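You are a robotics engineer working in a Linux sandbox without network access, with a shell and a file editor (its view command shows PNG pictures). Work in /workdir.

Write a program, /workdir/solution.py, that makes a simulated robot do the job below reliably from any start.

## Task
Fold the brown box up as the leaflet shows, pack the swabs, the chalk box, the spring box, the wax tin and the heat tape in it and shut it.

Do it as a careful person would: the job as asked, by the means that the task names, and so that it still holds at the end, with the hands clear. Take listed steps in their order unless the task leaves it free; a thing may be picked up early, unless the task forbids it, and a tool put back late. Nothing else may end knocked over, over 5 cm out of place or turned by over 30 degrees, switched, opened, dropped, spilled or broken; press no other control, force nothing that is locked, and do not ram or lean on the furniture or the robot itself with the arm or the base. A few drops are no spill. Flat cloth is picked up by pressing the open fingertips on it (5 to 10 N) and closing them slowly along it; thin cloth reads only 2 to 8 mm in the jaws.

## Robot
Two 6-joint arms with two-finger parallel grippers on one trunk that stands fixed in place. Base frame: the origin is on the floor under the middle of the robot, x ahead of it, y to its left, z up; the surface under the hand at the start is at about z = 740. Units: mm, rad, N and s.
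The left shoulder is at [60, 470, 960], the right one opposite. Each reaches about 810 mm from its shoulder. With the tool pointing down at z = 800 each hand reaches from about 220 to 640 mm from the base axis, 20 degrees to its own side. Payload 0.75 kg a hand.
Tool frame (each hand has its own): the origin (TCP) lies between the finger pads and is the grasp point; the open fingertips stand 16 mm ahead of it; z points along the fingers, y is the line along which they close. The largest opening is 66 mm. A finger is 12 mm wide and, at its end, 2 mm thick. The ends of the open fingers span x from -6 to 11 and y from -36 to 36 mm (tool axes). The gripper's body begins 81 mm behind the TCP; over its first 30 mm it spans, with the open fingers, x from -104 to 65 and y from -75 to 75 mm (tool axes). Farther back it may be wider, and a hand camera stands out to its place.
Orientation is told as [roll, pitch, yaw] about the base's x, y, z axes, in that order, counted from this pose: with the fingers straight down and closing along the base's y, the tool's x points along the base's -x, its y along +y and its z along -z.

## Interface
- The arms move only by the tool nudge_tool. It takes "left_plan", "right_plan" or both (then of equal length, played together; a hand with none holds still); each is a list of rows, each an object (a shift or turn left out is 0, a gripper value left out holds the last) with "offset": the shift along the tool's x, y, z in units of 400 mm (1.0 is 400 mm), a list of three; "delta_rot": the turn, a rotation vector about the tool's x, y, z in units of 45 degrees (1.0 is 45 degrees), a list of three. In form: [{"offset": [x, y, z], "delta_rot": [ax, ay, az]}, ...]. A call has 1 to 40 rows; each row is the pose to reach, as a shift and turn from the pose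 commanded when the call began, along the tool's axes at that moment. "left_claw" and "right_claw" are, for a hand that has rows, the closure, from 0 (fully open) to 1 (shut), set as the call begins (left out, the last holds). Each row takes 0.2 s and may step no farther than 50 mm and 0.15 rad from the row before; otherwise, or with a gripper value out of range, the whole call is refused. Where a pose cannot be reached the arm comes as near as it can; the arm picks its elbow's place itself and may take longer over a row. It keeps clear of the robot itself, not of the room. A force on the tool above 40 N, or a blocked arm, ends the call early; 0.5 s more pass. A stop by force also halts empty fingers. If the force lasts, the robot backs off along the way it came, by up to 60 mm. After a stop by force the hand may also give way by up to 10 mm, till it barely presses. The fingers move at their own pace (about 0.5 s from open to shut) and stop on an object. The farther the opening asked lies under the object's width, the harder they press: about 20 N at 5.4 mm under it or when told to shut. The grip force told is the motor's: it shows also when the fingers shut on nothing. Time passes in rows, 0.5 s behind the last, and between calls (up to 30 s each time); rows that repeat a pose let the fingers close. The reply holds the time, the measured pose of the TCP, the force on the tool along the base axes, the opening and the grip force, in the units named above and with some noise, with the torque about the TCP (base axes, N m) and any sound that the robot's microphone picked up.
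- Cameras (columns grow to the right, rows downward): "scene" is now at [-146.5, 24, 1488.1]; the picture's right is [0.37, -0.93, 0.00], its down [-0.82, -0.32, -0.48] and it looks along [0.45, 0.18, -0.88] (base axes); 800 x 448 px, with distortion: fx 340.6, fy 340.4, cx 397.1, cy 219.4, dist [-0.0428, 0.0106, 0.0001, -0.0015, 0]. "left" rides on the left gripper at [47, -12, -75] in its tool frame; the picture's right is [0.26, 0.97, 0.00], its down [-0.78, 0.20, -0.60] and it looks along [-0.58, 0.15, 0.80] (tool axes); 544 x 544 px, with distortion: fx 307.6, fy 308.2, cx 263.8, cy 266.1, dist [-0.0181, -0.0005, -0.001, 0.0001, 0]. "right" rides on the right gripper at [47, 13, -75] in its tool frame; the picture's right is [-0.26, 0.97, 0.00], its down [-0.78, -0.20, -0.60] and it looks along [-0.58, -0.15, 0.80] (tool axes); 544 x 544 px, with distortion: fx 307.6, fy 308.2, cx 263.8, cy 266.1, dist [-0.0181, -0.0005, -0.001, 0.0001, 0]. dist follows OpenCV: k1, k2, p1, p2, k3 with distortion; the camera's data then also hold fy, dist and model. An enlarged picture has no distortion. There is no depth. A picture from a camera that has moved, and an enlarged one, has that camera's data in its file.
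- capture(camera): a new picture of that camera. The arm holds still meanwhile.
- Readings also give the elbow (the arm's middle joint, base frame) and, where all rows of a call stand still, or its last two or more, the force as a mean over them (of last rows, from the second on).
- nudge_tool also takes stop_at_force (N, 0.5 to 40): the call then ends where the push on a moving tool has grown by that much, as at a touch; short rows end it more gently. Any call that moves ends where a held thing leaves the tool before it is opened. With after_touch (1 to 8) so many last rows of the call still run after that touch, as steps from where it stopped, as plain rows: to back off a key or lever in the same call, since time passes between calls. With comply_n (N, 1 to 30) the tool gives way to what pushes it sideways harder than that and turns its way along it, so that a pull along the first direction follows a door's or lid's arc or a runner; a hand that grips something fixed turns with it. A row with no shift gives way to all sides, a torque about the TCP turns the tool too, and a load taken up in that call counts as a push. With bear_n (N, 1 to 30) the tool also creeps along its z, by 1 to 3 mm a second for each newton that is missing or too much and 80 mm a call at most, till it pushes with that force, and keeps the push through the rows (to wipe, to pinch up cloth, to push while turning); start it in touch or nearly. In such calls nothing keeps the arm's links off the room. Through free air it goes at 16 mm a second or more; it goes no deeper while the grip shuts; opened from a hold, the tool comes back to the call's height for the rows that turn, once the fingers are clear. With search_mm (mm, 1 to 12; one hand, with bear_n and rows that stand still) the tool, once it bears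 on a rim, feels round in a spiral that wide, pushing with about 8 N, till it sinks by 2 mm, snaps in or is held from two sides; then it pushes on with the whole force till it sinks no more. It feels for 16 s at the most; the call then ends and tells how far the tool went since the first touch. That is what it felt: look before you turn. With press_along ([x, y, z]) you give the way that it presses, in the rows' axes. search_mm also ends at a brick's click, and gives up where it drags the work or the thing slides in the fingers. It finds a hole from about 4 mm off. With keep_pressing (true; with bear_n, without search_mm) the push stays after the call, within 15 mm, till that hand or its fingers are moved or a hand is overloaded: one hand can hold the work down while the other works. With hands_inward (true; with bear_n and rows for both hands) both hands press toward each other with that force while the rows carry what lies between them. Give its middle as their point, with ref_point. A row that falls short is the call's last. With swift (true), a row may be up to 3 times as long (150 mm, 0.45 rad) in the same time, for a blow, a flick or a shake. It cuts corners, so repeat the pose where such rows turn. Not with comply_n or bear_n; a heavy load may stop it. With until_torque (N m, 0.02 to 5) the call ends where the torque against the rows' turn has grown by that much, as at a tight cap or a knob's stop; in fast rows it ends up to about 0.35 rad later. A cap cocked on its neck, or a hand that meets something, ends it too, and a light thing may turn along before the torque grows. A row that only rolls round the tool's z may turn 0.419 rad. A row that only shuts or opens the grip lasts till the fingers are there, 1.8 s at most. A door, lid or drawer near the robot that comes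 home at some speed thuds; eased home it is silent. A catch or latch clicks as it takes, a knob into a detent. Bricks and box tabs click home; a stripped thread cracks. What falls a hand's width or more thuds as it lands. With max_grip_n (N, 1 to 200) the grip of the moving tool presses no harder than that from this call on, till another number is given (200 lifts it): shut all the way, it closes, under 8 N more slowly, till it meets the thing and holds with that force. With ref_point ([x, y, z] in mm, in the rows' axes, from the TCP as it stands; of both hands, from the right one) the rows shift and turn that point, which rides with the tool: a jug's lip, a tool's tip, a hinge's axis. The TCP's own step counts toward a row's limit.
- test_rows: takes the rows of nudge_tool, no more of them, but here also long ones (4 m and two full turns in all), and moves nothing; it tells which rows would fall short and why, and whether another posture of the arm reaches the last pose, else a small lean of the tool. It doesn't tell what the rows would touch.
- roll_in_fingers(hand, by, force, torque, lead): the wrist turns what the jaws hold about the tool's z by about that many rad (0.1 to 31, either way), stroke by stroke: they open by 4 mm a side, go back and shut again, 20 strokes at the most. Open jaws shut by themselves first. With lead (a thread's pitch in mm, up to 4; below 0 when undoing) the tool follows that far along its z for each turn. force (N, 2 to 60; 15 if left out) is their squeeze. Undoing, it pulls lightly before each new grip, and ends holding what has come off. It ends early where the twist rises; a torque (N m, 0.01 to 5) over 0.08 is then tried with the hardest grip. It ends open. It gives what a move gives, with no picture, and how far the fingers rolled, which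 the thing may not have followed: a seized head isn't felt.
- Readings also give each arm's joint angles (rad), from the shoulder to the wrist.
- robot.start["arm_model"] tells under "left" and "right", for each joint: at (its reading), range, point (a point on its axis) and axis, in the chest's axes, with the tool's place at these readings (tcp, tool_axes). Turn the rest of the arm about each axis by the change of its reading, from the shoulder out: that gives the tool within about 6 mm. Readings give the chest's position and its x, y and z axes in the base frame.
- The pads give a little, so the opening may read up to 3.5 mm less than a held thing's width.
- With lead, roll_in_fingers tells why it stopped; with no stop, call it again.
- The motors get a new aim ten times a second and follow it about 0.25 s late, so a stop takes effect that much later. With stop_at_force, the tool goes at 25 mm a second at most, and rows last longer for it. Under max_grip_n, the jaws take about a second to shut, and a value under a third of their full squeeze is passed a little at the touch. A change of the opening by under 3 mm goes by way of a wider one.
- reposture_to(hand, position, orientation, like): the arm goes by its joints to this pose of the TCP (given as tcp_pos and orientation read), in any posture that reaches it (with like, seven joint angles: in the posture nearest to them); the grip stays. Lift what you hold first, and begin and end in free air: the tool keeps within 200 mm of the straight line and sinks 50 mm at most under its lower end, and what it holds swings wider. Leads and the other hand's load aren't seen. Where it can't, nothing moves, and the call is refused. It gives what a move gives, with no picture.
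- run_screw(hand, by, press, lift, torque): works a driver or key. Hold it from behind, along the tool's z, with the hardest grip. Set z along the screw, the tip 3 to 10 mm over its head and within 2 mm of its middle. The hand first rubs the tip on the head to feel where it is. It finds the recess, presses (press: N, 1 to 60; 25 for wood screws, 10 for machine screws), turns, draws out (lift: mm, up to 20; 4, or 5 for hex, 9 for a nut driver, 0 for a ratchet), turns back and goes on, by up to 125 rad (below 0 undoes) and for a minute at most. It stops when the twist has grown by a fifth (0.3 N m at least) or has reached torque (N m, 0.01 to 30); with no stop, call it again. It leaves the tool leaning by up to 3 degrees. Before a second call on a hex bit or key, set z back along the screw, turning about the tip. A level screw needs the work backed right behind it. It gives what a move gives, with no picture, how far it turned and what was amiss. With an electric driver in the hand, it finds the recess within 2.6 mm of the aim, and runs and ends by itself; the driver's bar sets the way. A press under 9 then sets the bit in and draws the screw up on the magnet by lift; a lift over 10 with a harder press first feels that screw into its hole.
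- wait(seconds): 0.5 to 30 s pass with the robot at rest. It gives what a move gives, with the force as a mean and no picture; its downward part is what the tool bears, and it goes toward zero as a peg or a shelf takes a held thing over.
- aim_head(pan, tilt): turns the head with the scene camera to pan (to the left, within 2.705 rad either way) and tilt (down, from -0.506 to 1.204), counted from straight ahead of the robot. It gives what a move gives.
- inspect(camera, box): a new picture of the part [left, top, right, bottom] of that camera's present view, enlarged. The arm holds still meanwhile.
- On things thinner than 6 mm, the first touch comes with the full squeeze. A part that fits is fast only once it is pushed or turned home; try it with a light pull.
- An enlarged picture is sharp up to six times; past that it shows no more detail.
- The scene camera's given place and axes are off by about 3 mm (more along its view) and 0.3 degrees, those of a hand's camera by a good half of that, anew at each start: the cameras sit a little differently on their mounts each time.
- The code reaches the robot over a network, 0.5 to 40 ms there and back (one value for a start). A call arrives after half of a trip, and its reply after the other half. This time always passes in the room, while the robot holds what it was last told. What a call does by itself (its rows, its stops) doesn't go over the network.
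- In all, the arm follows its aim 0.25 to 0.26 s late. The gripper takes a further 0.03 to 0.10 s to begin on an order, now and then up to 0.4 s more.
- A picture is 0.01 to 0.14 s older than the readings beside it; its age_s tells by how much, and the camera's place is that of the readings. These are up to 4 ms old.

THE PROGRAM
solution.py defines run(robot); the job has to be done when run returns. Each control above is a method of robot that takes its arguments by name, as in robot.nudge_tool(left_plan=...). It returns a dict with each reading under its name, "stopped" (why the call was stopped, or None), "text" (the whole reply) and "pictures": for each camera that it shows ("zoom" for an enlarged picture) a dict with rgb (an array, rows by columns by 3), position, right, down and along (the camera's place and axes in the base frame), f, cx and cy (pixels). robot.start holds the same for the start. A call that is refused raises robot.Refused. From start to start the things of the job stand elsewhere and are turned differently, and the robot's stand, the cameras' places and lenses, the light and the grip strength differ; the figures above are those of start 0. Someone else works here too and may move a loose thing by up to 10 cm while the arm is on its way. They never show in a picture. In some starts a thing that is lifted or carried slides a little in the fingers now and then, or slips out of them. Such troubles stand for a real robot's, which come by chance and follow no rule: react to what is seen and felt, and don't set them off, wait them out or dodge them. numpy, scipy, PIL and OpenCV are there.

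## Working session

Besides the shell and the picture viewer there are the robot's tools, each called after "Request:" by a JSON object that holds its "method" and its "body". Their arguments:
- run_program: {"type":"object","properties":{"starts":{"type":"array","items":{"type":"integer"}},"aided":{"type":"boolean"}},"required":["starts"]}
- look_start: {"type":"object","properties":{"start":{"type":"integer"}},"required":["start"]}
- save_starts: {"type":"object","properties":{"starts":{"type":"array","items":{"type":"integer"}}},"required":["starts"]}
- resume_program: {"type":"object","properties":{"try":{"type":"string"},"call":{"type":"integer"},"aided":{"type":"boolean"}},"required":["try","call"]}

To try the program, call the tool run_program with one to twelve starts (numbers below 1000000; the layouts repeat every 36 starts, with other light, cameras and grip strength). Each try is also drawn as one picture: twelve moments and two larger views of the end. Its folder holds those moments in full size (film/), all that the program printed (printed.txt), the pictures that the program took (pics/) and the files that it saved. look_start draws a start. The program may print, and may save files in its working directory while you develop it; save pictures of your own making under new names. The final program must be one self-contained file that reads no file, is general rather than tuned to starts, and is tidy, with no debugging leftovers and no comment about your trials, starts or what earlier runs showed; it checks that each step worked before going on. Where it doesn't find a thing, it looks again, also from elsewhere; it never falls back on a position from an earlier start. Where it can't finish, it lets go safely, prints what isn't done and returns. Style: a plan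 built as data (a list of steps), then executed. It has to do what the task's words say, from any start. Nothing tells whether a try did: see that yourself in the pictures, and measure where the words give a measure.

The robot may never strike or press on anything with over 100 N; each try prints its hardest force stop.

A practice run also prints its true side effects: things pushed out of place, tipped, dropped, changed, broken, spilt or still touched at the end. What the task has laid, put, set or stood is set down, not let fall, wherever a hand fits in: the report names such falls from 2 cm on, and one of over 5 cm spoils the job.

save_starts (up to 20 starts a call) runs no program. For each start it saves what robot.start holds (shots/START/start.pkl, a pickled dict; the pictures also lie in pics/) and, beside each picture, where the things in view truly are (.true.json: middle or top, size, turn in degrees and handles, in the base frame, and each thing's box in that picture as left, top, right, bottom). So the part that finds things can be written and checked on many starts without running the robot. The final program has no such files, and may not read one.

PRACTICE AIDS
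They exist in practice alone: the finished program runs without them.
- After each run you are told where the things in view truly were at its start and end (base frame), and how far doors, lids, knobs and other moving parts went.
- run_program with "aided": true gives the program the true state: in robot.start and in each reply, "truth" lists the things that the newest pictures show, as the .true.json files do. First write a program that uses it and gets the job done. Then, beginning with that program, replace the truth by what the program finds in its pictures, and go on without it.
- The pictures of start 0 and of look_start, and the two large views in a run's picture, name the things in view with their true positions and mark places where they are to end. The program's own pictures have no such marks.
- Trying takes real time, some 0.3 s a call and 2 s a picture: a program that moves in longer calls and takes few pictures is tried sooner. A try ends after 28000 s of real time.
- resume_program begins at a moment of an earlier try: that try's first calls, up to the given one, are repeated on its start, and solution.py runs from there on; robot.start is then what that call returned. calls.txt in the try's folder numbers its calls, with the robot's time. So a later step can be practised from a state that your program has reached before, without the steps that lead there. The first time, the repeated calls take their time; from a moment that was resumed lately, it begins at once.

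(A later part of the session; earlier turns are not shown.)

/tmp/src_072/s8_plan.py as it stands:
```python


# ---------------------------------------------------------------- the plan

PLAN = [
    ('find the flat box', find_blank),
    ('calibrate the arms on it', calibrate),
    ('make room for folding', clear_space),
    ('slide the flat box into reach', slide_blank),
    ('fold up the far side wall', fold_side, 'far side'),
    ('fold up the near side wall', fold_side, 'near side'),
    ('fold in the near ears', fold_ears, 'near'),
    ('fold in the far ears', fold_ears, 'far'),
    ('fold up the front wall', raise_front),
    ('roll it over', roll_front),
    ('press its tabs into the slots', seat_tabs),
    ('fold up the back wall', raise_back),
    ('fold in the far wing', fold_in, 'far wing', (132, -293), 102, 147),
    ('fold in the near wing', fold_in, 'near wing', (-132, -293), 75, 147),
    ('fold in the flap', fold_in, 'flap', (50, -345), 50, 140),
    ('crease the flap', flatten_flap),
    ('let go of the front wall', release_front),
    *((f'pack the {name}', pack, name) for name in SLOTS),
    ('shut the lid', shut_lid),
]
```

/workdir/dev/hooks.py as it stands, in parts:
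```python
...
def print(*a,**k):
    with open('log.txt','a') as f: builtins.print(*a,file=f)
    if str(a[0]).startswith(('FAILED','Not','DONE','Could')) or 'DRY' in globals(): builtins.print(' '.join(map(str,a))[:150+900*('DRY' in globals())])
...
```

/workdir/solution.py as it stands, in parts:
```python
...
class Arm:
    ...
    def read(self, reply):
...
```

```bash
cd /workdir && cat src/s5_fold.py
```

```text
# ---------------------------------------------------------------- folding

SIDES_POSE = (414, -212, 0)        # here the right hand reaches both side walls
ROLL_X = 18                        # where the left hand rolls the front wall; it leaves room for the right one
ROLLED = dict(zip(FRONT, (90, 70, 110)))


def easiest(arm, place, rot):
    """The tool axes, or the same with the fingers swapped, whichever twists the wrist less."""
    options = [(abs(q[5]), k) for k in (1, -1) for q in [arm.posture(place, rot * (k, k, 1))] if q is not None]
    if not options:
        raise Unreachable(f'the {arm.name} hand cannot reach {np.round(place)}')
    return rot * (min(options)[1], min(options)[1], 1)


def hover(job, arm, pose_for, width=OPEN, unsure=()):
    """Goes to pose_for() and measures the box from there; follows it if it has been moved meanwhile."""
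    for _ in range(3):
        arm.travel(*pose_for(), width=width)
        if job.track(arm, unsure) < 15:
            return
    raise Failed('the box does not stay in its place')


def pin(job, arm, x, y, lean, toward, force=17, width=OPEN):
    """Holds a flat part of the box down with both fingertips, side by side across the box."""
    def pose(z):
        yaw = job.box.pose[2] + toward
        return job.box.at(x, y, z), downward(yaw, lean, yaw)

    arm.work_with()
    if arm.push.any():
        if norm(arm.pose[0] - pose(CARD)[0]) < 25:
            return
        lift_off(arm)
    hover(job, arm, lambda: pose(80), width)
    arm.press(*pose(CARD + 5 * sind(lean)), force)


def lift_off(arm, height=80):
    arm.shift(Z * (TABLE + height - arm.aim[0][2]), speed=120, push=0 * Z)


def slide_blank(job, slack=14):
    """Slides the flat box, with two fingertips on its middle, to where the far side wall is in reach."""
    arm = job.right
    for _ in range(4):
        way = np.r_[SIDES_POSE[:2] - job.box.pose[:2], 0] - X * (8 + 0.9 * max(job.box.pose[2], 0))
        if abs(way[0]) < slack and abs(way[1]) < 2 * slack:
            return
        pin(job, arm, 0, -70, 0, 0, force=10)
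        arm.shift(way, push=arm.push + 3 * unit(way))
        lift_off(arm)
        job.box.pose[:2] += way[:2]
        job.track(arm)
    raise Failed('the flat box does not slide into reach')


class Crease:
    """The right hand's work on an outer panel that is hinged to a part lying flat.

    Places are (out, up) from the crease; a roll tilts the hand about the crease, over the flat part.
    """

    def __init__(self, job, name, spot, length):
        self.job, self.arm, self.name, self.spot, self.length = job, job.right, name, np.r_[spot, 0], length
        self.arm.work_with()
        self.side = 1
        self.side = np.sign(easiest(self.arm, self.at(0, 20), self.rot(0))[:, 1] @ self.out)

    @property
    def out(self):
        return self.job.box.rot @ PANELS[self.name][2]

    @property
    def angle(self):
        return self.job.box.angles[self.name]

    def at(self, out, up):
        return self.job.box.at(*self.spot) + self.out * out + Z * up

    def rot(self, roll):
        return frame(self.out * sind(roll) - Z * cosd(roll), self.side * (self.out * cosd(roll) + Z * sind(roll)))

    def pose(self, out, up, roll):
        return self.at(out, up), self.rot(roll)

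    def measure(self, expected, *unknown):
        self.job.box.angles[self.name] = expected
        self.job.track(self.arm, (self.name,), unknown)

    def stroke(self, first, roll):
        """One fingertip holds the flat part down while the other takes the panel up by its edge."""
        arm, middle, flat = self.arm, self.length + 3 - OPEN / 2, self.angle < 6
        arm.work_with()
        arm.move(self.pose(middle + 3, 30, first))
        arm.press(*self.pose(middle, 1.8, first), 24)
        arm.shift(-3 * self.out, width=28, push=arm.push - 4 * self.out, grip=13 if flat else 9)
        arm.work_with(-self.side * (arm.width / 2 + 1))
        heel = arm.aim[0] - self.out * (0 if flat else 4)
        arm.move((heel, self.rot(roll)), spin=22)
        self.job.wait(1)
        arm.stay(push=-5 * Z)
        arm.move((heel + 8 * Z, self.rot(0.6 * roll)), width=OPEN, push=0 * Z)
        arm.work_with()
        arm.move(self.pose(self.length - 25, 55, 0), grip=200, spin=40)
        self.measure(12 if flat else 31)

    def prise(self, enough):
        """Raises the panel stroke by stroke till it stays above the angle `enough`."""
        hover(self.job, self.arm, lambda: self.pose(self.length - 25, 80, 0))
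        for first in (-2, -2, -2, -4, -3, -5, -2, -4, -3):
            if self.angle > enough:
                return
            self.stroke(*((first, 22) if self.angle < 6 else (-2, 43)))
        raise Failed(f'the {self.name} does not come up')

    def grip(self):
        """Takes the raised panel between the jaws; the working point is then on the crease."""
        arm, height = self.arm, self.length * sind(self.angle)
        if self.angle > 60:
            up = self.length - 22
            arm.approach(self.pose(5, up, -10))
            arm.stay(width=0)
        else:
            out, up = self.length * cosd(self.angle) - 0.27 * height + 4, self.length - height + 3
            arm.work_with(self.side * (out / 2 + 5))
            arm.approach(self.pose(out + 11, 35, -15), self.pose(out + 3, 12, -15), self.pose(out, 3, -15), width=out + 11)
            arm.work_with()
            arm.stay(width=0)
            arm.move(self.pose(8, up, -10), speed=30)
        check(arm.width > 1, f'the {self.name} is not between the jaws')
        arm.work_with(z=up)

    def let_go(self):
        self.arm.work_with()
        self.arm.move(self.pose(-5, self.length - 5, 10), self.pose(-15, 90, 0), width=OPEN, spin=40, push=0 * Z)


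def fold_side(job, name):
    """Raises a side wall, draws the box straight by it, and bends it far enough over to stay up."""
    slide_blank(job, 22)
    crease, arm = Crease(job, name, (PANELS[name][1][0], -40), 48.2), job.right
    crease.prise(24)
    crease.grip()
    job.box.pose = np.array(SIDES_POSE, float)
    arm.approach(crease.pose(0, 2.5, 0))
    arm.move(crease.pose(0, 2.5, 48), push=-6 * Z)
    job.wait(8)
    arm.move(crease.pose(0, 2.5, 0), spin=40, push=0 * Z)
    crease.let_go()
    crease.measure(78)
    check(crease.angle > 65, f'the {name} does not stay up')


def hold_blank(job, name):
    """The left hand holds the front flap down, out of the way of the work on this panel."""
    if not job.left.push.any():
        slide_blank(job, 22)
    pin(job, job.left, 58 if 'near' in name else -40, 180, 35, -90)


def square_up(job, name):
    """Presses a side wall inward with the shut fingertips, so far that it springs back to a right angle."""
    hold_blank(job, name)
    crease, arm = Crease(job, name, PANELS[name][1][:2], 48.2), job.right

    def pose(angle):
        return crease.pose(41 * cosd(angle) + 4 * sind(angle), 1.5 + 41 * sind(angle) - 1.5 * cosd(angle), 0)

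    hover(job, arm, lambda: crease.pose(22, 85, 0), width=0)
    for force in (22, 23, 26):
        arm.approach(crease.pose(22, 85, 0), crease.pose(22, 42, 0))
        arm.move(*[pose(angle) for angle in np.linspace(85, 153, 7)], speed=40)
        arm.stay(push=-force * Z - 5 * crease.out)
        job.wait(5)
        arm.move(pose(120), crease.pose(-10, 85, 0), push=0 * Z)
        crease.measure(90, *(name.replace('side', ear) for ear in ('front ear', 'back ear')))
        if crease.angle > 88.5:
            return
    raise Failed(f'the {name} does not stay upright')


def fold_ear(job, name):
    """Takes an upright ear between the jaws and turns it inward about its crease, so far that it stays square."""
    arm, (across, along), over, rest = job.right, np.sign(PANELS[name][1][:2]), 157, 91

    def pose(angle, up=25):
        way = job.box.rot @ (-across * sind(angle), along * cosd(angle), 0)
        return job.box.at(108 * across, 93.2 * along, up) + 44 * way, frame(way * 0.18 - Z, across * np.cross(way, Z))

    hold_blank(job, name)
    start = job.box.angles[name]
    arm.work_with()
    hover(job, arm, lambda: pose(start, 85), width=38)
    arm.approach(pose(start))
    arm.stay(width=0)
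    check(arm.width > 1, f'the {name} is not between the jaws')
    arm.move(*[pose(angle) for angle in np.linspace(start, over, 12)], spin=42)
    job.wait(5 if across < 0 else 10)
    check(arm.width > 1, f'the {name} has slipped from the jaws')
    arm.move(*[pose(angle) for angle in np.linspace(over - 10, rest, 5)], spin=42)
    job.box.angles[name] = rest
    arm.move(pose(rest, 85), width=38, speed=90)
    if along > 0:
        arm.shift(-90 * Y, speed=150)


def leaning(job, lean, way=-1):
    """Tool axes that close along the box, with the fingers leaning toward its lid or (`way` 1) its front."""
    return downward(job.box.pose[2], lean, job.box.pose[2] + 90 * way)


def on_edge(job, panels, angles, lean, depth=13, flank=24):
    """The pose with a fingertip on the outside of the last of the panels, `depth` from its free edge.

    While the panel lies flatter than the finger's face, which slants by `flank`, that edge rests on the face.
    """
    box = Box(job.box.pose, {**job.box.angles, **dict(zip(panels, angles))})
    (rot, shift), (_, _, away, outline) = box.frames()[panels[-1]], PANELS[panels[-1]]
    slope = max(sum(angles), 90 + flank - lean)
    x, y, z = rot[:, 1] * outline[1, 1] + shift - depth * (cosd(slope) * box.rot @ away + sind(slope) * Z)
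    return np.array([x, y, max(z, TABLE + 3)]), leaning(job, lean, -away[1])


def on_finger(job, panels, angles):
    """Like on_edge, for the pad of the lower finger of an open hand."""
    return on_edge(job, panels, angles, 56, 28, 0)


def hold_floor(job):
    pin(job, job.right, 0, -58, 35, 90, force=20, width=36)


def slide_box(job):
    """The right hand drags the box to where the left one reaches it, and goes on holding its floor down."""
    arm, pose = job.right, job.rolling_pose

    def lean(angle, force):
        yaw = job.box.pose[2] + 90
        arm.move((arm.aim[0], downward(yaw, angle, yaw)), push=-8 * Z)
        arm.accept_place()
        arm.stay(push=-force * Z)

    hold_floor(job)
    if norm(pose - job.box.pose) < 12:
        return
    lean(-12, 10)
    for _ in range(3):
        before, (place, rot) = job.box, arm.aim
        if norm(pose - before.pose) < 10:
            break
        job.box = Box(pose, before.angles)
        spin = job.box.rot @ before.rot.T
        goal = job.box.at(0, 0) + spin @ (place - before.at(0, 0))
        arm.move((goal, spin @ rot), push=-10 * Z + 4 * unit(goal - place), speed=50)
        arm.accept_place()
        arm.stay(push=-10 * Z)
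        job.track()
    lean(35, 20)
    check(norm(pose - job.box.pose) < 20, 'the box does not slide to its place')


def raise_front(job):
    """The right hand tilts the box by a side wall; a left finger goes under the front wall and takes it up."""
    if job.box.angles['front wall'] > 30:
        return
    arm, side = job.left, Crease(job, 'near side', (-106.5, 30), 48.2)
    if arm.push.any():
        lift_off(arm)
    arm.work_with(OPEN / 2)
    arm.travel(job.box.at(0, 235, 75), leaning(job, 56), width=OPEN)
    hover(job, side.arm, lambda: side.pose(5, 85, -10), width=40)
    side.grip()
    side.arm.move(side.pose(-4, 55, 10), speed=40)
    place, rot = on_finger(job, FRONT, (12, 0, 0))
    arm.approach((place + 55 * job.box.rot[:, 1], rot))
    arm.move((place, rot), speed=40)
    side.arm.move(side.pose(0, 3, 0), speed=40)
    side.let_go()
    hold_floor(job)
    arm.move(*[on_finger(job, FRONT, (front, 10, 5)) for front in range(10, 91, 10)], speed=45)
    job.wait(2)
    arm.move(*[on_finger(job, FRONT, (front, 0, 0)) for front in (80, 60, 40, 30)], speed=80)
    arm.shift(60 * job.box.rot[:, 1] + 25 * Z, speed=80)
    job.box.angles.update(zip(FRONT, (42, 6, 3)))
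    job.track(arm, FRONT[:2], FRONT[:1])
    arm.shift(150 * Y + 50 * Z, speed=150)
    check(job.box.angles['front wall'] > 30, 'the front wall does not stay up')


def curl_front(job, width=50):
    """The inner finger of the left hand rights the front wall and rolls the inner wall over the ears."""
    arm, ahead = job.left, job.box.rot[:, 1]
    arm.work_with(-width / 2 - 1)
    hover(job, arm, lambda: (job.box.at(ROLL_X, 190, 100), leaning(job, 25)), width, FRONT)
    start, curl = job.box.angles['front wall'], job.box.angles['wall top'] + job.box.angles['inner wall']

    def pose(front, bend, lean, depth, off=0):
        bend = max(bend, curl)
        top = min(0.83 * bend, 90)
        place, rot = on_edge(job, FRONT, (front, top, bend - top), lean, depth)
        return place + ROLL_X * job.box.rot[:, 0] + off * ahead, rot

    arm.approach(pose(start, curl, 25, 17, off=12))
    arm.move(*[pose(front, curl + 14, 25, 17) for front in np.linspace(start, 90, 5)], speed=45, push=-2 * ahead)
    arm.move(*[pose(90, bend, 34 - 0.23 * bend, 15) for bend in np.linspace(38, 106, 7)],
             speed=30, push=-4 * Z - 2 * ahead)
    arm.move(*[pose(90, 90 + bend, 12 - bend / 6, 16 - bend / 8) for bend in (25, 35, 45, 55, 65, 70)],
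             speed=30, push=-8 * Z + 2 * ahead)
    arm.work_with()


def catch_front(job, width=42):
    """Takes up a roll that has sprung back: the outer finger rights the wall, the inner one bends it down."""
    arm = job.left

    def pose(y, z, lean):
        return job.box.at(ROLL_X, y, z), leaning(job, lean)

    arm.work_with(width / 2)
    hover(job, arm, lambda: pose(175, 85, 40), width, FRONT)
    height = max(30, 38 * sind(job.box.angles['front wall']))
    arm.move(pose(137, height, 40), pose(98, height, 40), pose(98, 26, 12), speed=30)
    arm.work_with()
    arm.move(pose(87, 14, 4), width=32, push=-8 * Z)


def roll_front(job):
    """Rolls the inner wall over the ears and presses it against them with the left jaws."""
    slide_box(job)
    arm, angles = job.left, job.box.angles
    if angles['front wall'] > 75:      # only its tabs keep it that upright
        angles.update(ROLLED)
    (catch_front if angles['wall top'] + angles['inner wall'] > 72 else curl_front)(job)
    arm.move((job.box.at(ROLL_X, 88, 10), leaning(job, 0)), speed=5, width=0, grip=7, push=0 * Z)
    for lean in (14, 0) * 10:      # rocking frees the tabs where they catch on the floor
        height, pull = (10, 7) if arm.width > 16 else (16, 0)
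        arm.move((job.box.at(ROLL_X, 92, height), leaning(job, lean)), width=0, grip=40, push=pull * job.box.rot[:, 1])
        if arm.width < 11 and not lean:
            break
    check(7.3 < arm.width < 11, 'the inner wall does not lie against the ears')
    arm.move((job.box.at(ROLL_X, 92, 11), leaning(job, 0)), push=-4 * Z)
    job.box.angles.update(ROLLED)


def seat_tabs(job):
    """While the left jaws hold the double wall shut, the right fingertips press its top and so the tabs home."""
    arm, holder = job.right, job.left

    def pose(z, y=91):
        return job.box.at(-80 - 0.5 * (z - 54), y, z), downward(job.box.pose[2] - 55, 27, job.box.pose[2] + 35)

    def home():
        return job.sounds.count('click') >= 2

    if not home() and not holder.push.any():
        roll_front(job)
    if arm.push.any():
        lift_off(arm, 100)
    if not home():
        arm.travel(*pose(100, -30), width=0)
        hover(job, arm, lambda: pose(72, 55), width=0)
        arm.move(pose(62, 85))
        arm.press(*pose(54), 22)
        holder.stay(width=0, grip=6)
        holder.stay(width=30, grip=200)
        arm.move(pose(68), push=0 * Z)
        arm.move(pose(78, 45), pose(100, -40), speed=100)
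    if holder.push.any():
        holder.stay(width=30, grip=200, push=0 * Z)
        lift_off(holder, 85)
    check(home(), 'the tabs have not clicked home')
    job.box.angles.update({**dict(zip(FRONT, (90, 85, 95))), 'near side': 89, 'far side': 89})
```

```bash
cd /workdir && cat src/s6_lid.py
```

```text
# ---------------------------------------------------------------- the lid

def hold_front(job):
    """The left jaws take the finished front wall, draw the box to its place by it and hold it down there."""
    arm = job.left

    def pose(z):
        return job.box.at(0, 93.2, z), leaning(job, 0)

    if not arm.push.any():
        arm.work_with()
        hover(job, arm, lambda: pose(85), width=30)
        arm.approach(pose(8))
        arm.stay(width=0)
        check(5 < arm.width < 12, 'the front wall is not between the jaws')
        job.box.pose = job.packing_pose
        arm.approach(pose(10))
        arm.move(pose(8), push=-10 * Z)


def release_front(job):
    """The left hand lets go of the front wall."""
    arm = job.left
    if arm.push.any():
        arm.shift(2 * Z, push=0 * Z)
        arm.stay(width=26)
        lift_off(arm, 100)


def restore_place(job):
    """Draws the box back to where it is packed, if it has been moved."""
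    if norm((job.box.pose - job.packing_pose) * (1, 1, 2)) > 14:
        hold_front(job)
        release_front(job)


def raise_back(job):
    """The left hand tilts the box forward; a right finger goes under the lid and takes it and the back wall up."""
    arm, holder = job.right, job.left

    def tilt(angle, push):
        job.box.angles['floor'] = angle
        rot, shift = job.box.frames()['floor']
        holder.move((rot @ (0, 93.2, 8) + shift, leaning(job, angle)), spin=10, push=push)

    hold_front(job)
    if job.box.angles['back wall'] > 18:
        return
    arm.work_with(-OPEN / 2)
    hover(job, arm, lambda: (job.box.at(0, -420, 70), leaning(job, 56, 1)))
    try:
        tilt(10, 0 * Z)
        job.track(arm, ('floor', 'back wall'))
        place, rot = on_finger(job, BACK, [job.box.angles[name] for name in BACK])
        check(place[2] > TABLE + 16, 'the lid does not come off the table')
        arm.approach((place - 12 * Z - 70 * job.box.rot[:, 1], rot))
        arm.move((place - 12 * Z, rot), (place, rot), speed=45)
        tilt(0, -12 * Z)
    finally:
        job.box.angles['floor'] = 0
    arm.move(*[on_finger(job, BACK, (back, min(back, 14), 0)) for back in range(10, 91, 5)], speed=110)
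    job.wait(2)
    arm.move(*[on_finger(job, BACK, (back, 0, 0)) for back in range(90, 19, -5)], speed=140)
    arm.shift(20 * Z - 50 * job.box.rot[:, 1], speed=80)
    job.box.angles.update({'back wall': 30, 'lid': 2})
    job.track(arm, BACK, BACK[:1])
    check(job.box.angles['back wall'] > 18, 'the back wall does not stay up')


def fold_in(job, name, spot, pointing, over, least):
    """Takes a panel of the raised lid at a spot, the fingers pointing along it, and turns it in to the angle `over`."""
    arm, rest = job.right, 0.57 * over

    def pose(angle, back=0):
        rot, shift = job.box.bent(name, angle).frames()[name]
        along = rot @ (cosd(pointing), sind(pointing), 0)
        return rot @ np.r_[spot, CARD / 2] + shift - back * along, frame(along, cosd(pointing) * rot[:, 2])

    hold_front(job)
    arm.work_with()
    start = max(job.box.angles[name], 20)
    while pointing > 100 and arm.posture(*pose(start, 125)) is None:
        pointing -= 2
    arm.travel(*pose(start, 70), width=OPEN)
    job.track(arm, BACK, BACK[:1])
    arm.approach(pose(start, 50), pose(start), width=40)
    arm.stay(width=0)
    check(arm.width > 1, f'the {name} is not between the jaws')
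    arm.move(*[pose(angle) for angle in np.linspace(start, over, 12)], spin=42)
    job.wait(6)
    check(arm.width > 1, f'the {name} has slipped from the jaws')
    arm.move(*[pose(angle) for angle in np.linspace(over - 10, rest, 5)], spin=42)
    job.box.angles[name] = rest
    arm.stay(width=30)
    arm.move(pose(rest, 110), speed=90)
    job.track(arm, (*BACK, name), BACK[:1])
    check(job.box.angles[name] > least, f'the {name} springs back too far')


def flatten_flap(job):
    """The jaws slide over the lid's edge, which turns the flap on toward the lid, and press the two flat together."""
    arm = job.right

    def pose(depth, height):
        rot, shift = job.box.frames()['lid']
        return rot @ (0, depth - 327.5, height) + shift, frame(rot @ (cosd(70), sind(70), 0), rot[:, 2])

    hold_front(job)
    arm.work_with()
    arm.shift(-100 * job.box.rot[:, 1], speed=120)
    arm.travel(*pose(-70, 8), width=50)
    job.track(arm, BACK, BACK[:1])
    arm.approach(pose(-16, 8), width=36)
    arm.move(pose(9, 8), speed=30)
    arm.move(pose(19, 5), width=22, speed=20)
    arm.stay(width=0)
    job.wait(2)
    flat = arm.width < 8
    arm.stay(width=26)
    arm.move(pose(-70, 8))
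    check(flat, 'the flap has not been pressed against the lid')
    job.box.angles['flap'] = 100
    arm.stay(width=50)
    job.track(arm, BACK, BACK[:1])


def from_front(job, y, z):
    """The left hand's pose with both fingertips side by side along the front wall, pointing in over it."""
    yaw = job.box.pose[2]
    return job.box.at(0, y, z), downward(yaw + 90, 42, yaw - 90)


def lid_turn(job):
    """How far the lid has come over from lying flat; it is shut at 180 degrees."""
    return job.box.angles['back wall'] + job.box.angles['lid']


def on_lid(job, total, aside=48, tilt=-6):
    """The right hand's pose with one fingertip on the outside of the lid, which has come over by `total`."""
    lid = job.box.angles['lid']
    bend = lid + np.clip((total - lid_turn(job)) / 3, 0, max(0, 20 - lid))
    bend = total - 90 if total > 125 else max(total - 90, bend)
    place, rot = on_edge(job, BACK[:2], (total - bend, bend), np.clip(104 - total, 42, 40 + total), 40, 15)
    across = job.box.rot @ (-cosd(tilt), sind(tilt) * sind(total), sind(tilt) * cosd(total))
    return place - aside * job.box.rot[:, 0], frame(rot[:, 2] - across * (across @ rot[:, 2]), across)


def swing_lid(job):
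    """One right finger swings the lid over till its wings are in, while the left hand holds the box.

    The far wing goes in by itself.  The other finger tucks in the near wing, whose spring against the
    side wall then keeps the lid from rising again.
    """
    if lid_turn(job) > 140:
        return
    arm, holder = job.right, job.left
    restore_place(job)
    holder.work_with()
    hover(job, holder, lambda: from_front(job, 110, 100), unsure=BACK[:2])
    holder.press(*from_front(job, 86, 54), 24)
    holder.stay(push=-17 * Z)
    arm.work_with(-OPEN / 2)
    way = [on_lid(job, total, 66, np.interp(total, (45, 95), (18, 27)))
           for total in np.linspace(min(lid_turn(job) - 8, 95), 100, 14)]
    arm.travel(way[0][0] - 80 * way[0][1][:, 2], way[0][1], width=OPEN)
    arm.approach(way[0])
    arm.move(*way[1:], speed=100)
    arm.move(on_lid(job, 112, 56, 27), *[on_lid(job, total, 41, 27) for total in (121, 130, 138, 146)],
             speed=35, push=4 * job.box.rot[:, 0])
    check(norm(arm.pose[0] - arm.aim[0]) < 14, 'the wings do not go inside the side walls')
    arm.move(on_lid(job, 147), push=0 * Z)
    holder.move(from_front(job, 92, 62), from_front(job, 140, 100), push=0 * Z)
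    job.box.angles.update({'back wall': 90, 'lid': 57, 'near wing': 88, 'far wing': 88})


def guide_flap(job):
    """The left fingertips push in a flap that has come down on the front wall."""
    arm, guide = job.right, job.left
    arm.move(on_lid(job, 162), push=0 * Z)
    guide.work_with()
    guide.travel(*from_front(job, 140, 100), width=OPEN)
    job.box.angles['lid'] = 72
    job.track()
    guide.move(from_front(job, 115, 76), from_front(job, 80, 75), speed=30)
    arm.move(on_lid(job, 170), speed=25)
    guide.move(from_front(job, 105, 76), from_front(job, 140, 100))


def press_lid(job):
    """The right finger presses the lid home, with the flap inside the front wall."""
    arm = job.right

    def sinks(*totals):
        arm.move(*[on_lid(job, total) for total in totals], speed=35, push=-4 * Z)
        return arm.pose[0][2] < arm.aim[0][2] + 9

    swing_lid(job)
    arm.work_with(-OPEN / 2)
    if norm(arm.aim[0] - on_lid(job, 147)[0]) > 5:
        hover(job, arm, lambda: on_lid(job, min(lid_turn(job) - 10, 150)))
    if not sinks(155, 164, 173):
        guide_flap(job)
        check(sinks(173), 'the flap does not go inside the front wall')
    check(sinks(177, 180), 'the lid does not go home')
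    job.wait(8)
    arm.move(on_lid(job, 170), on_lid(job, 150), push=0 * Z)
    job.box.angles.update({'back wall': 90, 'lid': 90})
    job.park(arm)
    job.track(job.left, unknown=BACK[:2])
    check(lid_turn(job) > 175, 'the lid does not stay shut')
```

```bash
cd /workdir && cat src/s7_things.py src/s8_plan.py
```

```text
# ---------------------------------------------------------------- finding the things

COMPASS = np.array([(cosd(a), sind(a)) for a in range(0, 360, 10)])


class Thing:
    """A thing to pack.  Boxes are known by their hue, round things by their rims; `pose` is x, y, yaw."""

    def __init__(self, name, size, hues=None, hole=None):
        self.name, self.hues, self.hole, self.pose = name, hues, hole, None
        self.length, self.width, self.height = size
        self.round = hues is None

    def outline(self, pose=None, z=0.0):
        x, y, yaw = self.pose if pose is None else pose
        ring = COMPASS if self.round else np.clip(1.6 * COMPASS, -1, 1)
        return np.c_[ring * (self.length, self.width) / 2, np.full(len(ring), z)] @ turn(Z, yaw).T + (x, y, TABLE)

    def find(self, view, area):
        """Takes the pose in which the view shows the thing inside the polygon `area`; tells whether it does."""
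        low, high = area.min(0) - 50, area.max(0) + 50
        cells = np.stack(np.meshgrid(np.arange(low[0], high[0]), np.arange(low[1], high[1])), -1)
        layers = view.from_above(np.dstack([view.warm, view.green, view.light]), cells, TABLE + self.height)
        allowed = cv2.fillConvexPoly(np.zeros(cells.shape[:2], np.uint8), (area - low).astype(np.int32), 1) > 0
        pose = (self._by_rim if self.round else self._by_hue)(view, cells, allowed, *layers.transpose(2, 0, 1))
        if pose is not None:
            yaw = 0 if self.pose is None else self.pose[2]
            self.pose = np.r_[pose[:2], yaw + (0 if self.round else wrap(pose[2] - yaw, 180))]
        return pose is not None

    def _by_hue(self, view, cells, allowed, warm, green, light):
        hue = np.where((np.hypot(warm, green) > 0.2) & (light > 0.2), np.degrees(np.arctan2(green, warm)), -180)
        fringe = cv2.dilate(hue, np.ones((7, 7))) > self.hues[1] + 30      # brown blurs into green by way of yellow
        coloured = (hue > self.hues[0]) & (hue < self.hues[1]) & (light > 0.25) & ~fringe
        count, blobs = cv2.connectedComponents(cv2.dilate(coloured.astype(np.uint8), np.ones((7, 7))))
        found = []
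        for points in (cells[coloured & (blobs == k)] for k in range(1, count)):
            if not 150 < len(points) < 4000:
                continue
            middle, sides, angle = cv2.minAreaRect(points.astype(np.float32))
            seen = np.sort(points @ COMPASS.T, axis=0)[-3]

            def errors(values, foot):
                corners = np.vstack([self.outline(values[:3], z) for z in (foot, self.height)])
                shadow = view.on_plane(view.project(corners), TABLE + self.height)[:, :2]
                return np.r_[(shadow @ COMPASS.T).max(0) + values[3] - seen, 2 * values[3]]

            for yaw, foot in product((angle, angle + 90), (0, self.height)):      # sides in shadow show no hue
                fit = least_squares(errors, [*middle, yaw, 0], args=(foot,), loss='soft_l1', max_nfev=25)
                if map_coordinates(allowed, (fit.x[:2] - cells[0, 0])[::-1, None], order=0)[0]:
                    found.append((fit.cost, *fit.x[:3]))
        self.score = min(found)[0] if found else -1
        return np.array(min(found)[1:]) if found and min(found)[0] < 30 else None

    def _by_rim(self, view, cells, allowed, warm, green, light):
        def around(layer, radius):
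            layer = cv2.GaussianBlur(layer, (0, 0), 1.2)
            return np.array([np.roll(layer, -np.round(radius * way).astype(int), (1, 0)) for way in COMPASS[::2]])

        if self.hole:
            red = light * np.exp(warm / 2)
            step = np.sort(around(red, self.hole / 2 + 3) - around(red, self.hole / 2 - 3), axis=0)
            allowed = allowed & (np.sort(around(warm, (self.hole + self.width) / 4), axis=0)[2] > 0.35)
        else:
            step = np.sort(around(light, self.width / 2 - 3) - around(light, self.width / 2 + 2), axis=0)
            allowed = allowed & (np.sort(around(np.hypot(warm, green), self.width / 2 - 3), axis=0)[-2] < 0.25)
        score = step[1:10].mean(0) * allowed
        self.score = score.max()
        return np.r_[cells[score > 0.9 * score.max()].mean(0), 0] if score.max() > 0.11 else None


def things_to_pack():
    things = (Thing('swabs', (85, 34, 20), hues=(90, 150)),
              Thing('chalk box', (62, 40, 18), hues=(14.5, 45)),
              Thing('spring box', (55, 40, 20), hues=(-45, -10)),
              Thing('wax tin', (50, 50, 20)),
              Thing('heat tape', (52, 52, 19), hole=24))
    return {thing.name: thing for thing in things}


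def survey(job):
    """Views of the whole table: first from the head, then from the left hand at several places."""
    job.park_both()
    for right, left in ((-150, 400), (-560, 0)):
        yield job.close_up(block((250, 720), (right, left), (TABLE, TABLE)))
    for y in (300, 160, 40):
        place = np.array([370, y, TABLE + 210])
        job.left.travel(place, downward(bearing(job.left, place)), width=OPEN)
        yield job.look(job.left)


def find_things(job, *names):
    """Searches the table for the things."""
    missing = [job.things[name] for name in names]
    for view in survey(job):
        missing = [thing for thing in missing if not thing.find(view, job.table)]
        if not missing:
            return
    raise Failed(f'the {missing[0].name} is nowhere to be seen')


def spot_nearby(job, arm, thing):
    """Looks for the thing about where it was, from the hand and else from the head."""
    area = thing.pose[:2] + 120 * COMPASS
    return (thing.find(job.look(arm), area)
            or thing.find(job.close_up(np.c_[area, np.full(len(area), TABLE)]), area))


# ---------------------------------------------------------------- carrying the things

SLOTS = {'swabs': (-5, 22, -82), 'chalk box': (56, 31, 0), 'spring box': (-48, -49, -90), 'wax tin': (36, -48, -75),
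         'heat tape': (-60, 25, 0)}
GRIPS = [(tilt, flip) for tilt in (0, 12, 22, 30, 37) for flip in (0, 180)]
GRIP_DEPTH = 7
Load = namedtuple('Load', 'thing grip outline')


def holding(pose, grip, up=0, back=0):
    """The hand's pose with this grip on a thing at the pose; or `up` above it, or `back` along the fingers."""
    (x, y, yaw), (tilt, flip) = pose, grip
    rot = downward(yaw + flip, tilt, yaw)
    return (x, y, TABLE + 11 + tilt / 25 + up) - back * rot[:, 2], rot


def effort(arm, pose, grip, walls, in_slot=False):
    """How hard it is for the arm to take a thing from the pose or to set it down there."""
    low = arm.posture(*holding(pose, grip))
    high = None if low is None else arm.posture(*holding(pose, grip, up=70))
    if high is None:
        return np.inf
    hull = arm.hull_at(low)
    room = min(room_around(hull), walls.query(hull[BODY] if in_slot else hull)[0].min() - 12)
    return np.exp(6 * (0.7 - high[2])) + (low[5] / 2.4) ** 6 + low[3] ** 4 / 4 + max(0, 10 - room) / 2


def plan_carry(job, thing, goals, into_box):
    """The easiest arm, grip and turn of the grip about the thing that take it to one of the goals, and that goal."""
    best, plan, walls = 9, None, cKDTree(job.box.surface())
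    for arm in job.arms:
        arm.work_with(z=-GRIP_DEPTH)
        for grip in GRIPS[:8] if into_box else GRIPS:
            cost, twist = min((effort(arm, thing.pose + twist * Z, grip, walls) + grip[0] / 25, twist)
                              for twist in range(0, 360, 15 if thing.round else 180))
            for price, goal in goals:
                total = cost + price + (cost + price < best and effort(arm, goal, grip, walls, into_box))
                if total < best:
                    best, plan = total, (arm, grip, twist, goal)
    return plan


class Space:
    """The room on the table for a thing, between the other things and the points `taken`."""

    def __init__(self, job, thing, taken):
        others = [other.outline() for other in job.things.values() if other is not thing and other.pose is not None]
        self.job, self.thing, self.taken = job, thing, cKDTree(np.vstack([taken, *others])[:, :2])

    def room(self, pose):
        outline = self.thing.outline(pose)[:, :2]
        to_edge = min(cv2.pointPolygonTest(self.job.table, tuple(point), True) for point in outline[::2])
        return min(self.taken.query(outline)[0].min(), to_edge + 8, 45)

    def free_places(self):
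        """Poses with room for the fingers too, each with a price for being far off or cramped."""
        places = []
        for spot in np.array(list(product(range(285, 600, 13), range(-150, 340, 13), [0]))):
            distance = min(norm((spot - shoulder)[:2]) for shoulder in SHOULDER.values())
            for pose in (spot + bearing(arm, spot) * Z for arm in self.job.arms):
                room = self.room(pose)
                if room > 20:
                    places.append(((distance - 270) / 150 + max(0, 29 - room) / 5, tuple(pose)))
        return sorted(places)

    def best_slide(self, heading):
        """The free way back against the heading that gains most in nearness and room."""
        start, ways = self.thing.pose, []
        for angle in range(-75, 76, 15):
            for length in range(10, 101, 10):
                way = -length * turn(Z, heading + angle)[:, 0]
                room = self.room(start + way)
                if room < 8 or start[0] + way[0] < 335:
                    break
                ways.append((length * cosd(angle) + 3 * min(room, 28), tuple(way)))
        check(ways, f'there is no room to move the {self.thing.name}')
        return np.array(max(ways)[1])


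def take(job, thing, goals, into_box=False):
    """Picks the thing up with a grip that suits one of the goals.  Returns arm, grip and goal, or None if none does."""
    for _ in range(4):
        plan, before = plan_carry(job, thing, goals, into_box), thing.pose
        if not plan:
            return None
        arm, grip, twist, goal = plan
        job.park(job.other(arm))
        arm.travel(*holding(thing.pose + twist * Z, grip, back=75), width=OPEN)
        if not spot_nearby(job, arm, thing):
            find_things(job, thing.name)
        elif norm(thing.pose - before) < 18:
            pose = thing.pose + twist * Z
            arm.approach(holding(pose, grip, back=25), holding(pose, grip), width=thing.width + 16, speed=70)
            arm.stay(width=0)
            tcp, rot = forward(arm.name, arm.q + arm.offsets)
            if not abs(arm.width - thing.width) < 6:
                arm.stay(width=OPEN)
            arm.move(holding(pose, grip, up=65), speed=80)
            if abs(arm.width - thing.width) < 6:
                arm.load, thing.pose = Load(thing, grip, (thing.outline() - tcp) @ rot), None
                return arm, grip, goal
    raise Failed(f'the {thing.name} cannot be picked up')


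def set_down(arm, pose, level):
    """Lowers the held thing onto a surface `level` above the table and lets go."""
    thing, grip, _ = arm.load
    check(abs(arm.width - thing.width) < 6, f'the {thing.name} has slipped from the fingers')
    arm.approach(holding(pose, grip, up=65), holding(pose, grip, up=level + 24))
    arm.move(holding(pose, grip, up=level - 1.5), speed=30, push=-2 * Z)
    held = abs(arm.width - thing.width) < 6
    arm.stay(width=thing.width + 9)
    arm.load, thing.pose = None, np.array(pose, float)
    arm.move(holding(pose, grip, up=8, back=70), speed=80, push=0 * Z)
    check(held, f'the {thing.name} has slipped from the fingers')


def draw_nearer(job, thing):
    """Slides a thing that no grip reaches toward an arm, with the fingertips on its top."""
    before = thing.pose
    arm = job.left if norm((before - SHOULDER['left'])[:2]) < 718 else job.right
    heading = bearing(arm, before)
    rot = downward(heading, 42, heading)
    job.park(job.other(arm))
    arm.work_with()
    arm.travel(np.r_[before[:2], TABLE + 30] - 60 * rot[:, 2], rot, width=OPEN)
    if spot_nearby(job, arm, thing) and norm(thing.pose - before) < 18:
        way = Space(job, thing, job.box.surface()).best_slide(heading)
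        arm.stay(width=14)
        arm.press(np.r_[thing.pose[:2], TABLE + thing.height + 3], rot, 6)
        arm.shift(way, push=arm.push + 2 * unit(way), speed=45)
        arm.accept_place()
        arm.shift(20 * Z - 60 * rot[:, 2], push=0 * Z)
        thing.pose = thing.pose + way
    find_things(job, thing.name)


def put_aside(job, thing, taken):
    """Moves the thing to a free place on the table that is easy to reach."""
    plan = take(job, thing, Space(job, thing, taken).free_places())
    if not plan:
        return draw_nearer(job, thing)
    arm, grip, goal = plan
    arm.travel(*holding(goal, grip, up=65))
    set_down(arm, goal, 0)


def unload(job, arm):
    """Sets what the hand still holds down on a free place of the table."""
    thing, grip, _ = arm.load
    if abs(arm.width - thing.width) < 6:
        arm.work_with(z=-GRIP_DEPTH)
        places = [(price, np.add(place, twist * Z)) for price, place in Space(job, thing, job.box.surface()).free_places()
                  for twist in (0, 180)]
        check(places, f'there is no room for the {thing.name}')
        walls = cKDTree(job.box.surface())
        goal = min(places, key=lambda option: option[0] + effort(arm, option[1], grip, walls))[1]
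        arm.travel(*holding(goal, grip, up=65))
        set_down(arm, goal, 0)
    arm.load = None


def swept_area(job):
    """Points on the table that the box and the left fingers will pass over while it is folded."""
    stations, (x, y, _) = [job.box.pose, (*SIDES_POSE[:2], job.box.pose[2]), SIDES_POSE], job.rolling_pose
    points = [Box(pose).rims()[::4] for a, b in zip(stations, stations[1:]) for pose in np.linspace(a, b, 9)]
    return np.vstack(points + [block((x - 130, x + 125), (-300, y + 115), (0, 0))])


def clear_space(job):
    """Moves those things aside that lie where the box is to be folded."""
    find_things(job, *job.things)
    taken = swept_area(job)
    near = cKDTree(taken[:, :2])
    for _ in range(5):
        in_way = [thing for thing in job.things.values() if near.query(thing.outline()[:, :2])[0].min() < 15]
        if not in_way:
            return
        for thing in sorted(in_way, key=lambda thing: -thing.pose[1]):
            put_aside(job, thing, taken)
        find_things(job, *job.things)
    raise Failed('things lie in the way')


def pack(job, name):
    """Sets the thing into its slot in the box; first nearer on the table, if no one grip suits both places."""
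    thing, (x, y, yaw) = job.things[name], SLOTS[name]

    def slot(twist):
        return np.r_[job.box.at(x, y)[:2], job.box.pose[2] + yaw + twist]

    def in_place():
        return norm(thing.pose[:2] - slot(0)[:2]) < 14

    restore_place(job)
    if thing.pose is None or in_place():
        find_things(job, name)
    if in_place():
        return
    for _ in range(6):
        plan = take(job, thing, [(0, slot(0)), (0, slot(180))], into_box=True)
        if plan:
            break
        put_aside(job, thing, job.box.surface())
    check(plan, f'there is no way to pack the {name}')
    arm, grip, twist = *plan[:2], plan[2][2] - slot(0)[2]
    hover(job, arm, lambda: holding(slot(twist), grip, up=70), width=None)
    set_down(arm, slot(twist), CARD)
    if not spot_nearby(job, arm, thing):
        find_things(job, name)
    check(in_place(), f'the {name} does not lie in its place')


# ---------------------------------------------------------------- the plan

ATTEMPTS = 4
Step = namedtuple('Step', 'text action arguments panels', defaults=((), ()))      # `panels` are those that it bends


def fold_step(text, action, panel):
    return Step(f'{text} the {panel}', action, (panel,), (panel,))


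PLAN = [
    Step('find the flat box and calibrate the arms on it', calibrate),
    Step('make room for folding', clear_space),
    Step('slide the flat box into reach', slide_blank),
    fold_step('fold up', fold_side, 'far side'),
    fold_step('fold up', fold_side, 'near side'),
    fold_step('square', square_up, 'near side'),
    fold_step('fold in', fold_ear, 'near back ear'),
    fold_step('fold in', fold_ear, 'near front ear'),
    fold_step('square', square_up, 'far side'),
    fold_step('fold in', fold_ear, 'far back ear'),
    fold_step('fold in', fold_ear, 'far front ear'),
    Step('fold up the front wall', raise_front, (), FRONT),
    Step('roll it over', roll_front, (), FRONT),
    Step('press its tabs into the slots', seat_tabs, (), FRONT),
    Step('fold up the back wall', raise_back, (), BACK),
    Step('fold in the far wing', fold_in, ('far wing', (132, -293), 121, 158, 86), (*BACK, 'far wing')),
    Step('fold in the near wing', fold_in, ('near wing', (-132, -293), 85, 110, 50), (*BACK, 'near wing')),
    Step('fold in the flap', fold_in, ('flap', (50, -345), 50, 140, 60), BACK),
    Step('crease the flap', flatten_flap, (), BACK),
    Step('let go of the front wall', release_front),
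    *(Step(f'pack the {name}', pack, (name,)) for name in SLOTS),
    Step('swing the lid over with its wings inside', swing_lid, (), BACK[:2]),
    Step('press the lid shut', press_lid, (), BACK[:2]),
    Step('take the hands away', Job.park_both),
]


def stand_back(job):
    """Lets go of everything safely and parks both arms."""
    for arm in (job.busy, job.other(job.busy)):
        with suppress(Failed):
            arm.draw_back()
    for arm in sorted(job.arms, key=lambda hand: bool(hand.load)):
        if arm.load:
            unload(job, arm)
        job.park(arm)


def carry_out(job, step):
    """Does a step; after a failure it stands back, looks at the box anew and tries again."""
    for attempt in range(ATTEMPTS):
        try:
            if attempt:
                stand_back(job)
            if attempt and job.box:
                job.track(unknown=step.panels)
            return step.action(job, *step.arguments)
        except Failed as failure:
            print(f'Could not {step.text}: {failure}.')
    raise Failed(step.text)


def run(robot):
    job = Job(robot)
    for number, step in enumerate(PLAN):
        try:
            carry_out(job, step)
        except Failed:
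            with suppress(Failed):
                stand_back(job)
            print('Not done:', '; '.join(step.text for step in PLAN[number:]) + '.')
            return
    print('Done: the box is folded, packed and shut.')
```

```bash
cd /workdir && sed -i '/self\.score = /d' src/s7_things.py && grep -n "score" dev/hooks.py; sed -i 's/t\.score/getattr(t, "score", 0)/g' dev/hooks.py; cat > mkfinal.sh <<'E'
cd /workdir; cat src/s*.py > solution.py
E
sh mkfinal.sh && python -c "import ast,sys; ast.parse(open('solution.py').read()); print('ok')"; python -m pyflakes solution.py 2>&1 | head; python -m pycodestyle --max-line-length=125 solution.py 2>&1 | head; wc solution.py; awk 'length>122' solution.py | wc -l; grep -n "truth\|open(\|pickle\|print(" solution.py
python - <<'E'
import ast,re
src=open('/workdir/solution.py').read()
t=ast.parse(src)
names=set()
for n in ast.walk(t):
    if isinstance(n,(ast.FunctionDef,ast.ClassDef)): names.add(n.name)
    if isinstance(n,ast.Name) and isinstance(n.ctx,ast.Store): names.add(n.id)
    if isinstance(n,ast.Attribute) and isinstance(n.ctx,ast.Store): names.add(n.attr)
    if isinstance(n,ast.arg): names.add(n.arg)
print([n for n in sorted(names) if len(re.findall(r'\b'+n+r'\b',src))<2])
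E
grep -n -B3 -A1 "^# -----" solution.py | head -80
```

```text
90:    print(D.n,'find',t.name,v.camera,r and t.pose,'%.2f'%t.score,T and (T['centre'],T['yaw'],T['tilt']))
ok
python3.13: No module named pyflakes
python3.13: No module named pycodestyle
 1902 10791 87624 solution.py
1
1888:            print(f'Could not {step.text}: {failure}.')
1900:            print('Not done:', '; '.join(step.text for step in PLAN[number:]) + '.')
1902:    print('Done: the box is folded, packed and shut.')
[]
28-        raise Failed(complaint)
29-
30-
31:# ---------------------------------------------------------------- geometry
32-
--
69-    return np.array([x, np.cross(z, x), z]).T
70-
71-
72:# ---------------------------------------------------------------- kinematics (joints in rad)
73-
--
128-    return torque
129-
130-
131:# ---------------------------------------------------------------- moving
132-
--
455-            view.place, view.axes = getattr(self, view.camera).camera_at(view.joints)
456-
457-
458:# ---------------------------------------------------------------- the box
459-
--
544-        return np.vstack([rims[1::2]] + [(rims + share * (middles - rims))[1::6] for share in (0.3, 0.6, 0.9)])
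545-
546-
547:# ---------------------------------------------------------------- seeing
548-
--
732-    return score, np.array(pose)
733-
734-
735:# ---------------------------------------------------------------- finding the box
736-
--
919-        arm.tips = FINGERTIPS + fingertip_error(arm, own)
920-
921-
922:# ---------------------------------------------------------------- folding
923-
--
1295-    job.box.angles.update({**dict(zip(FRONT, (90, 85, 95))), 'near side': 89, 'far side': 89})
1296-
1297-
1298:# ---------------------------------------------------------------- the lid
1299-
--
1507-    check(lid_turn(job) > 175, 'the lid does not stay shut')
1508-
1509-
1510:# ---------------------------------------------------------------- finding the things
1511-
--
1613-            or thing.find(job.close_up(np.c_[area, np.full(len(area), TABLE)]), area))
1614-
1615-
1616:# ---------------------------------------------------------------- carrying the things
1617-
--
1826-    check(in_place(), f'the {name} does not lie in its place')
1827-
1828-
1829:# ---------------------------------------------------------------- the plan
1830-
```

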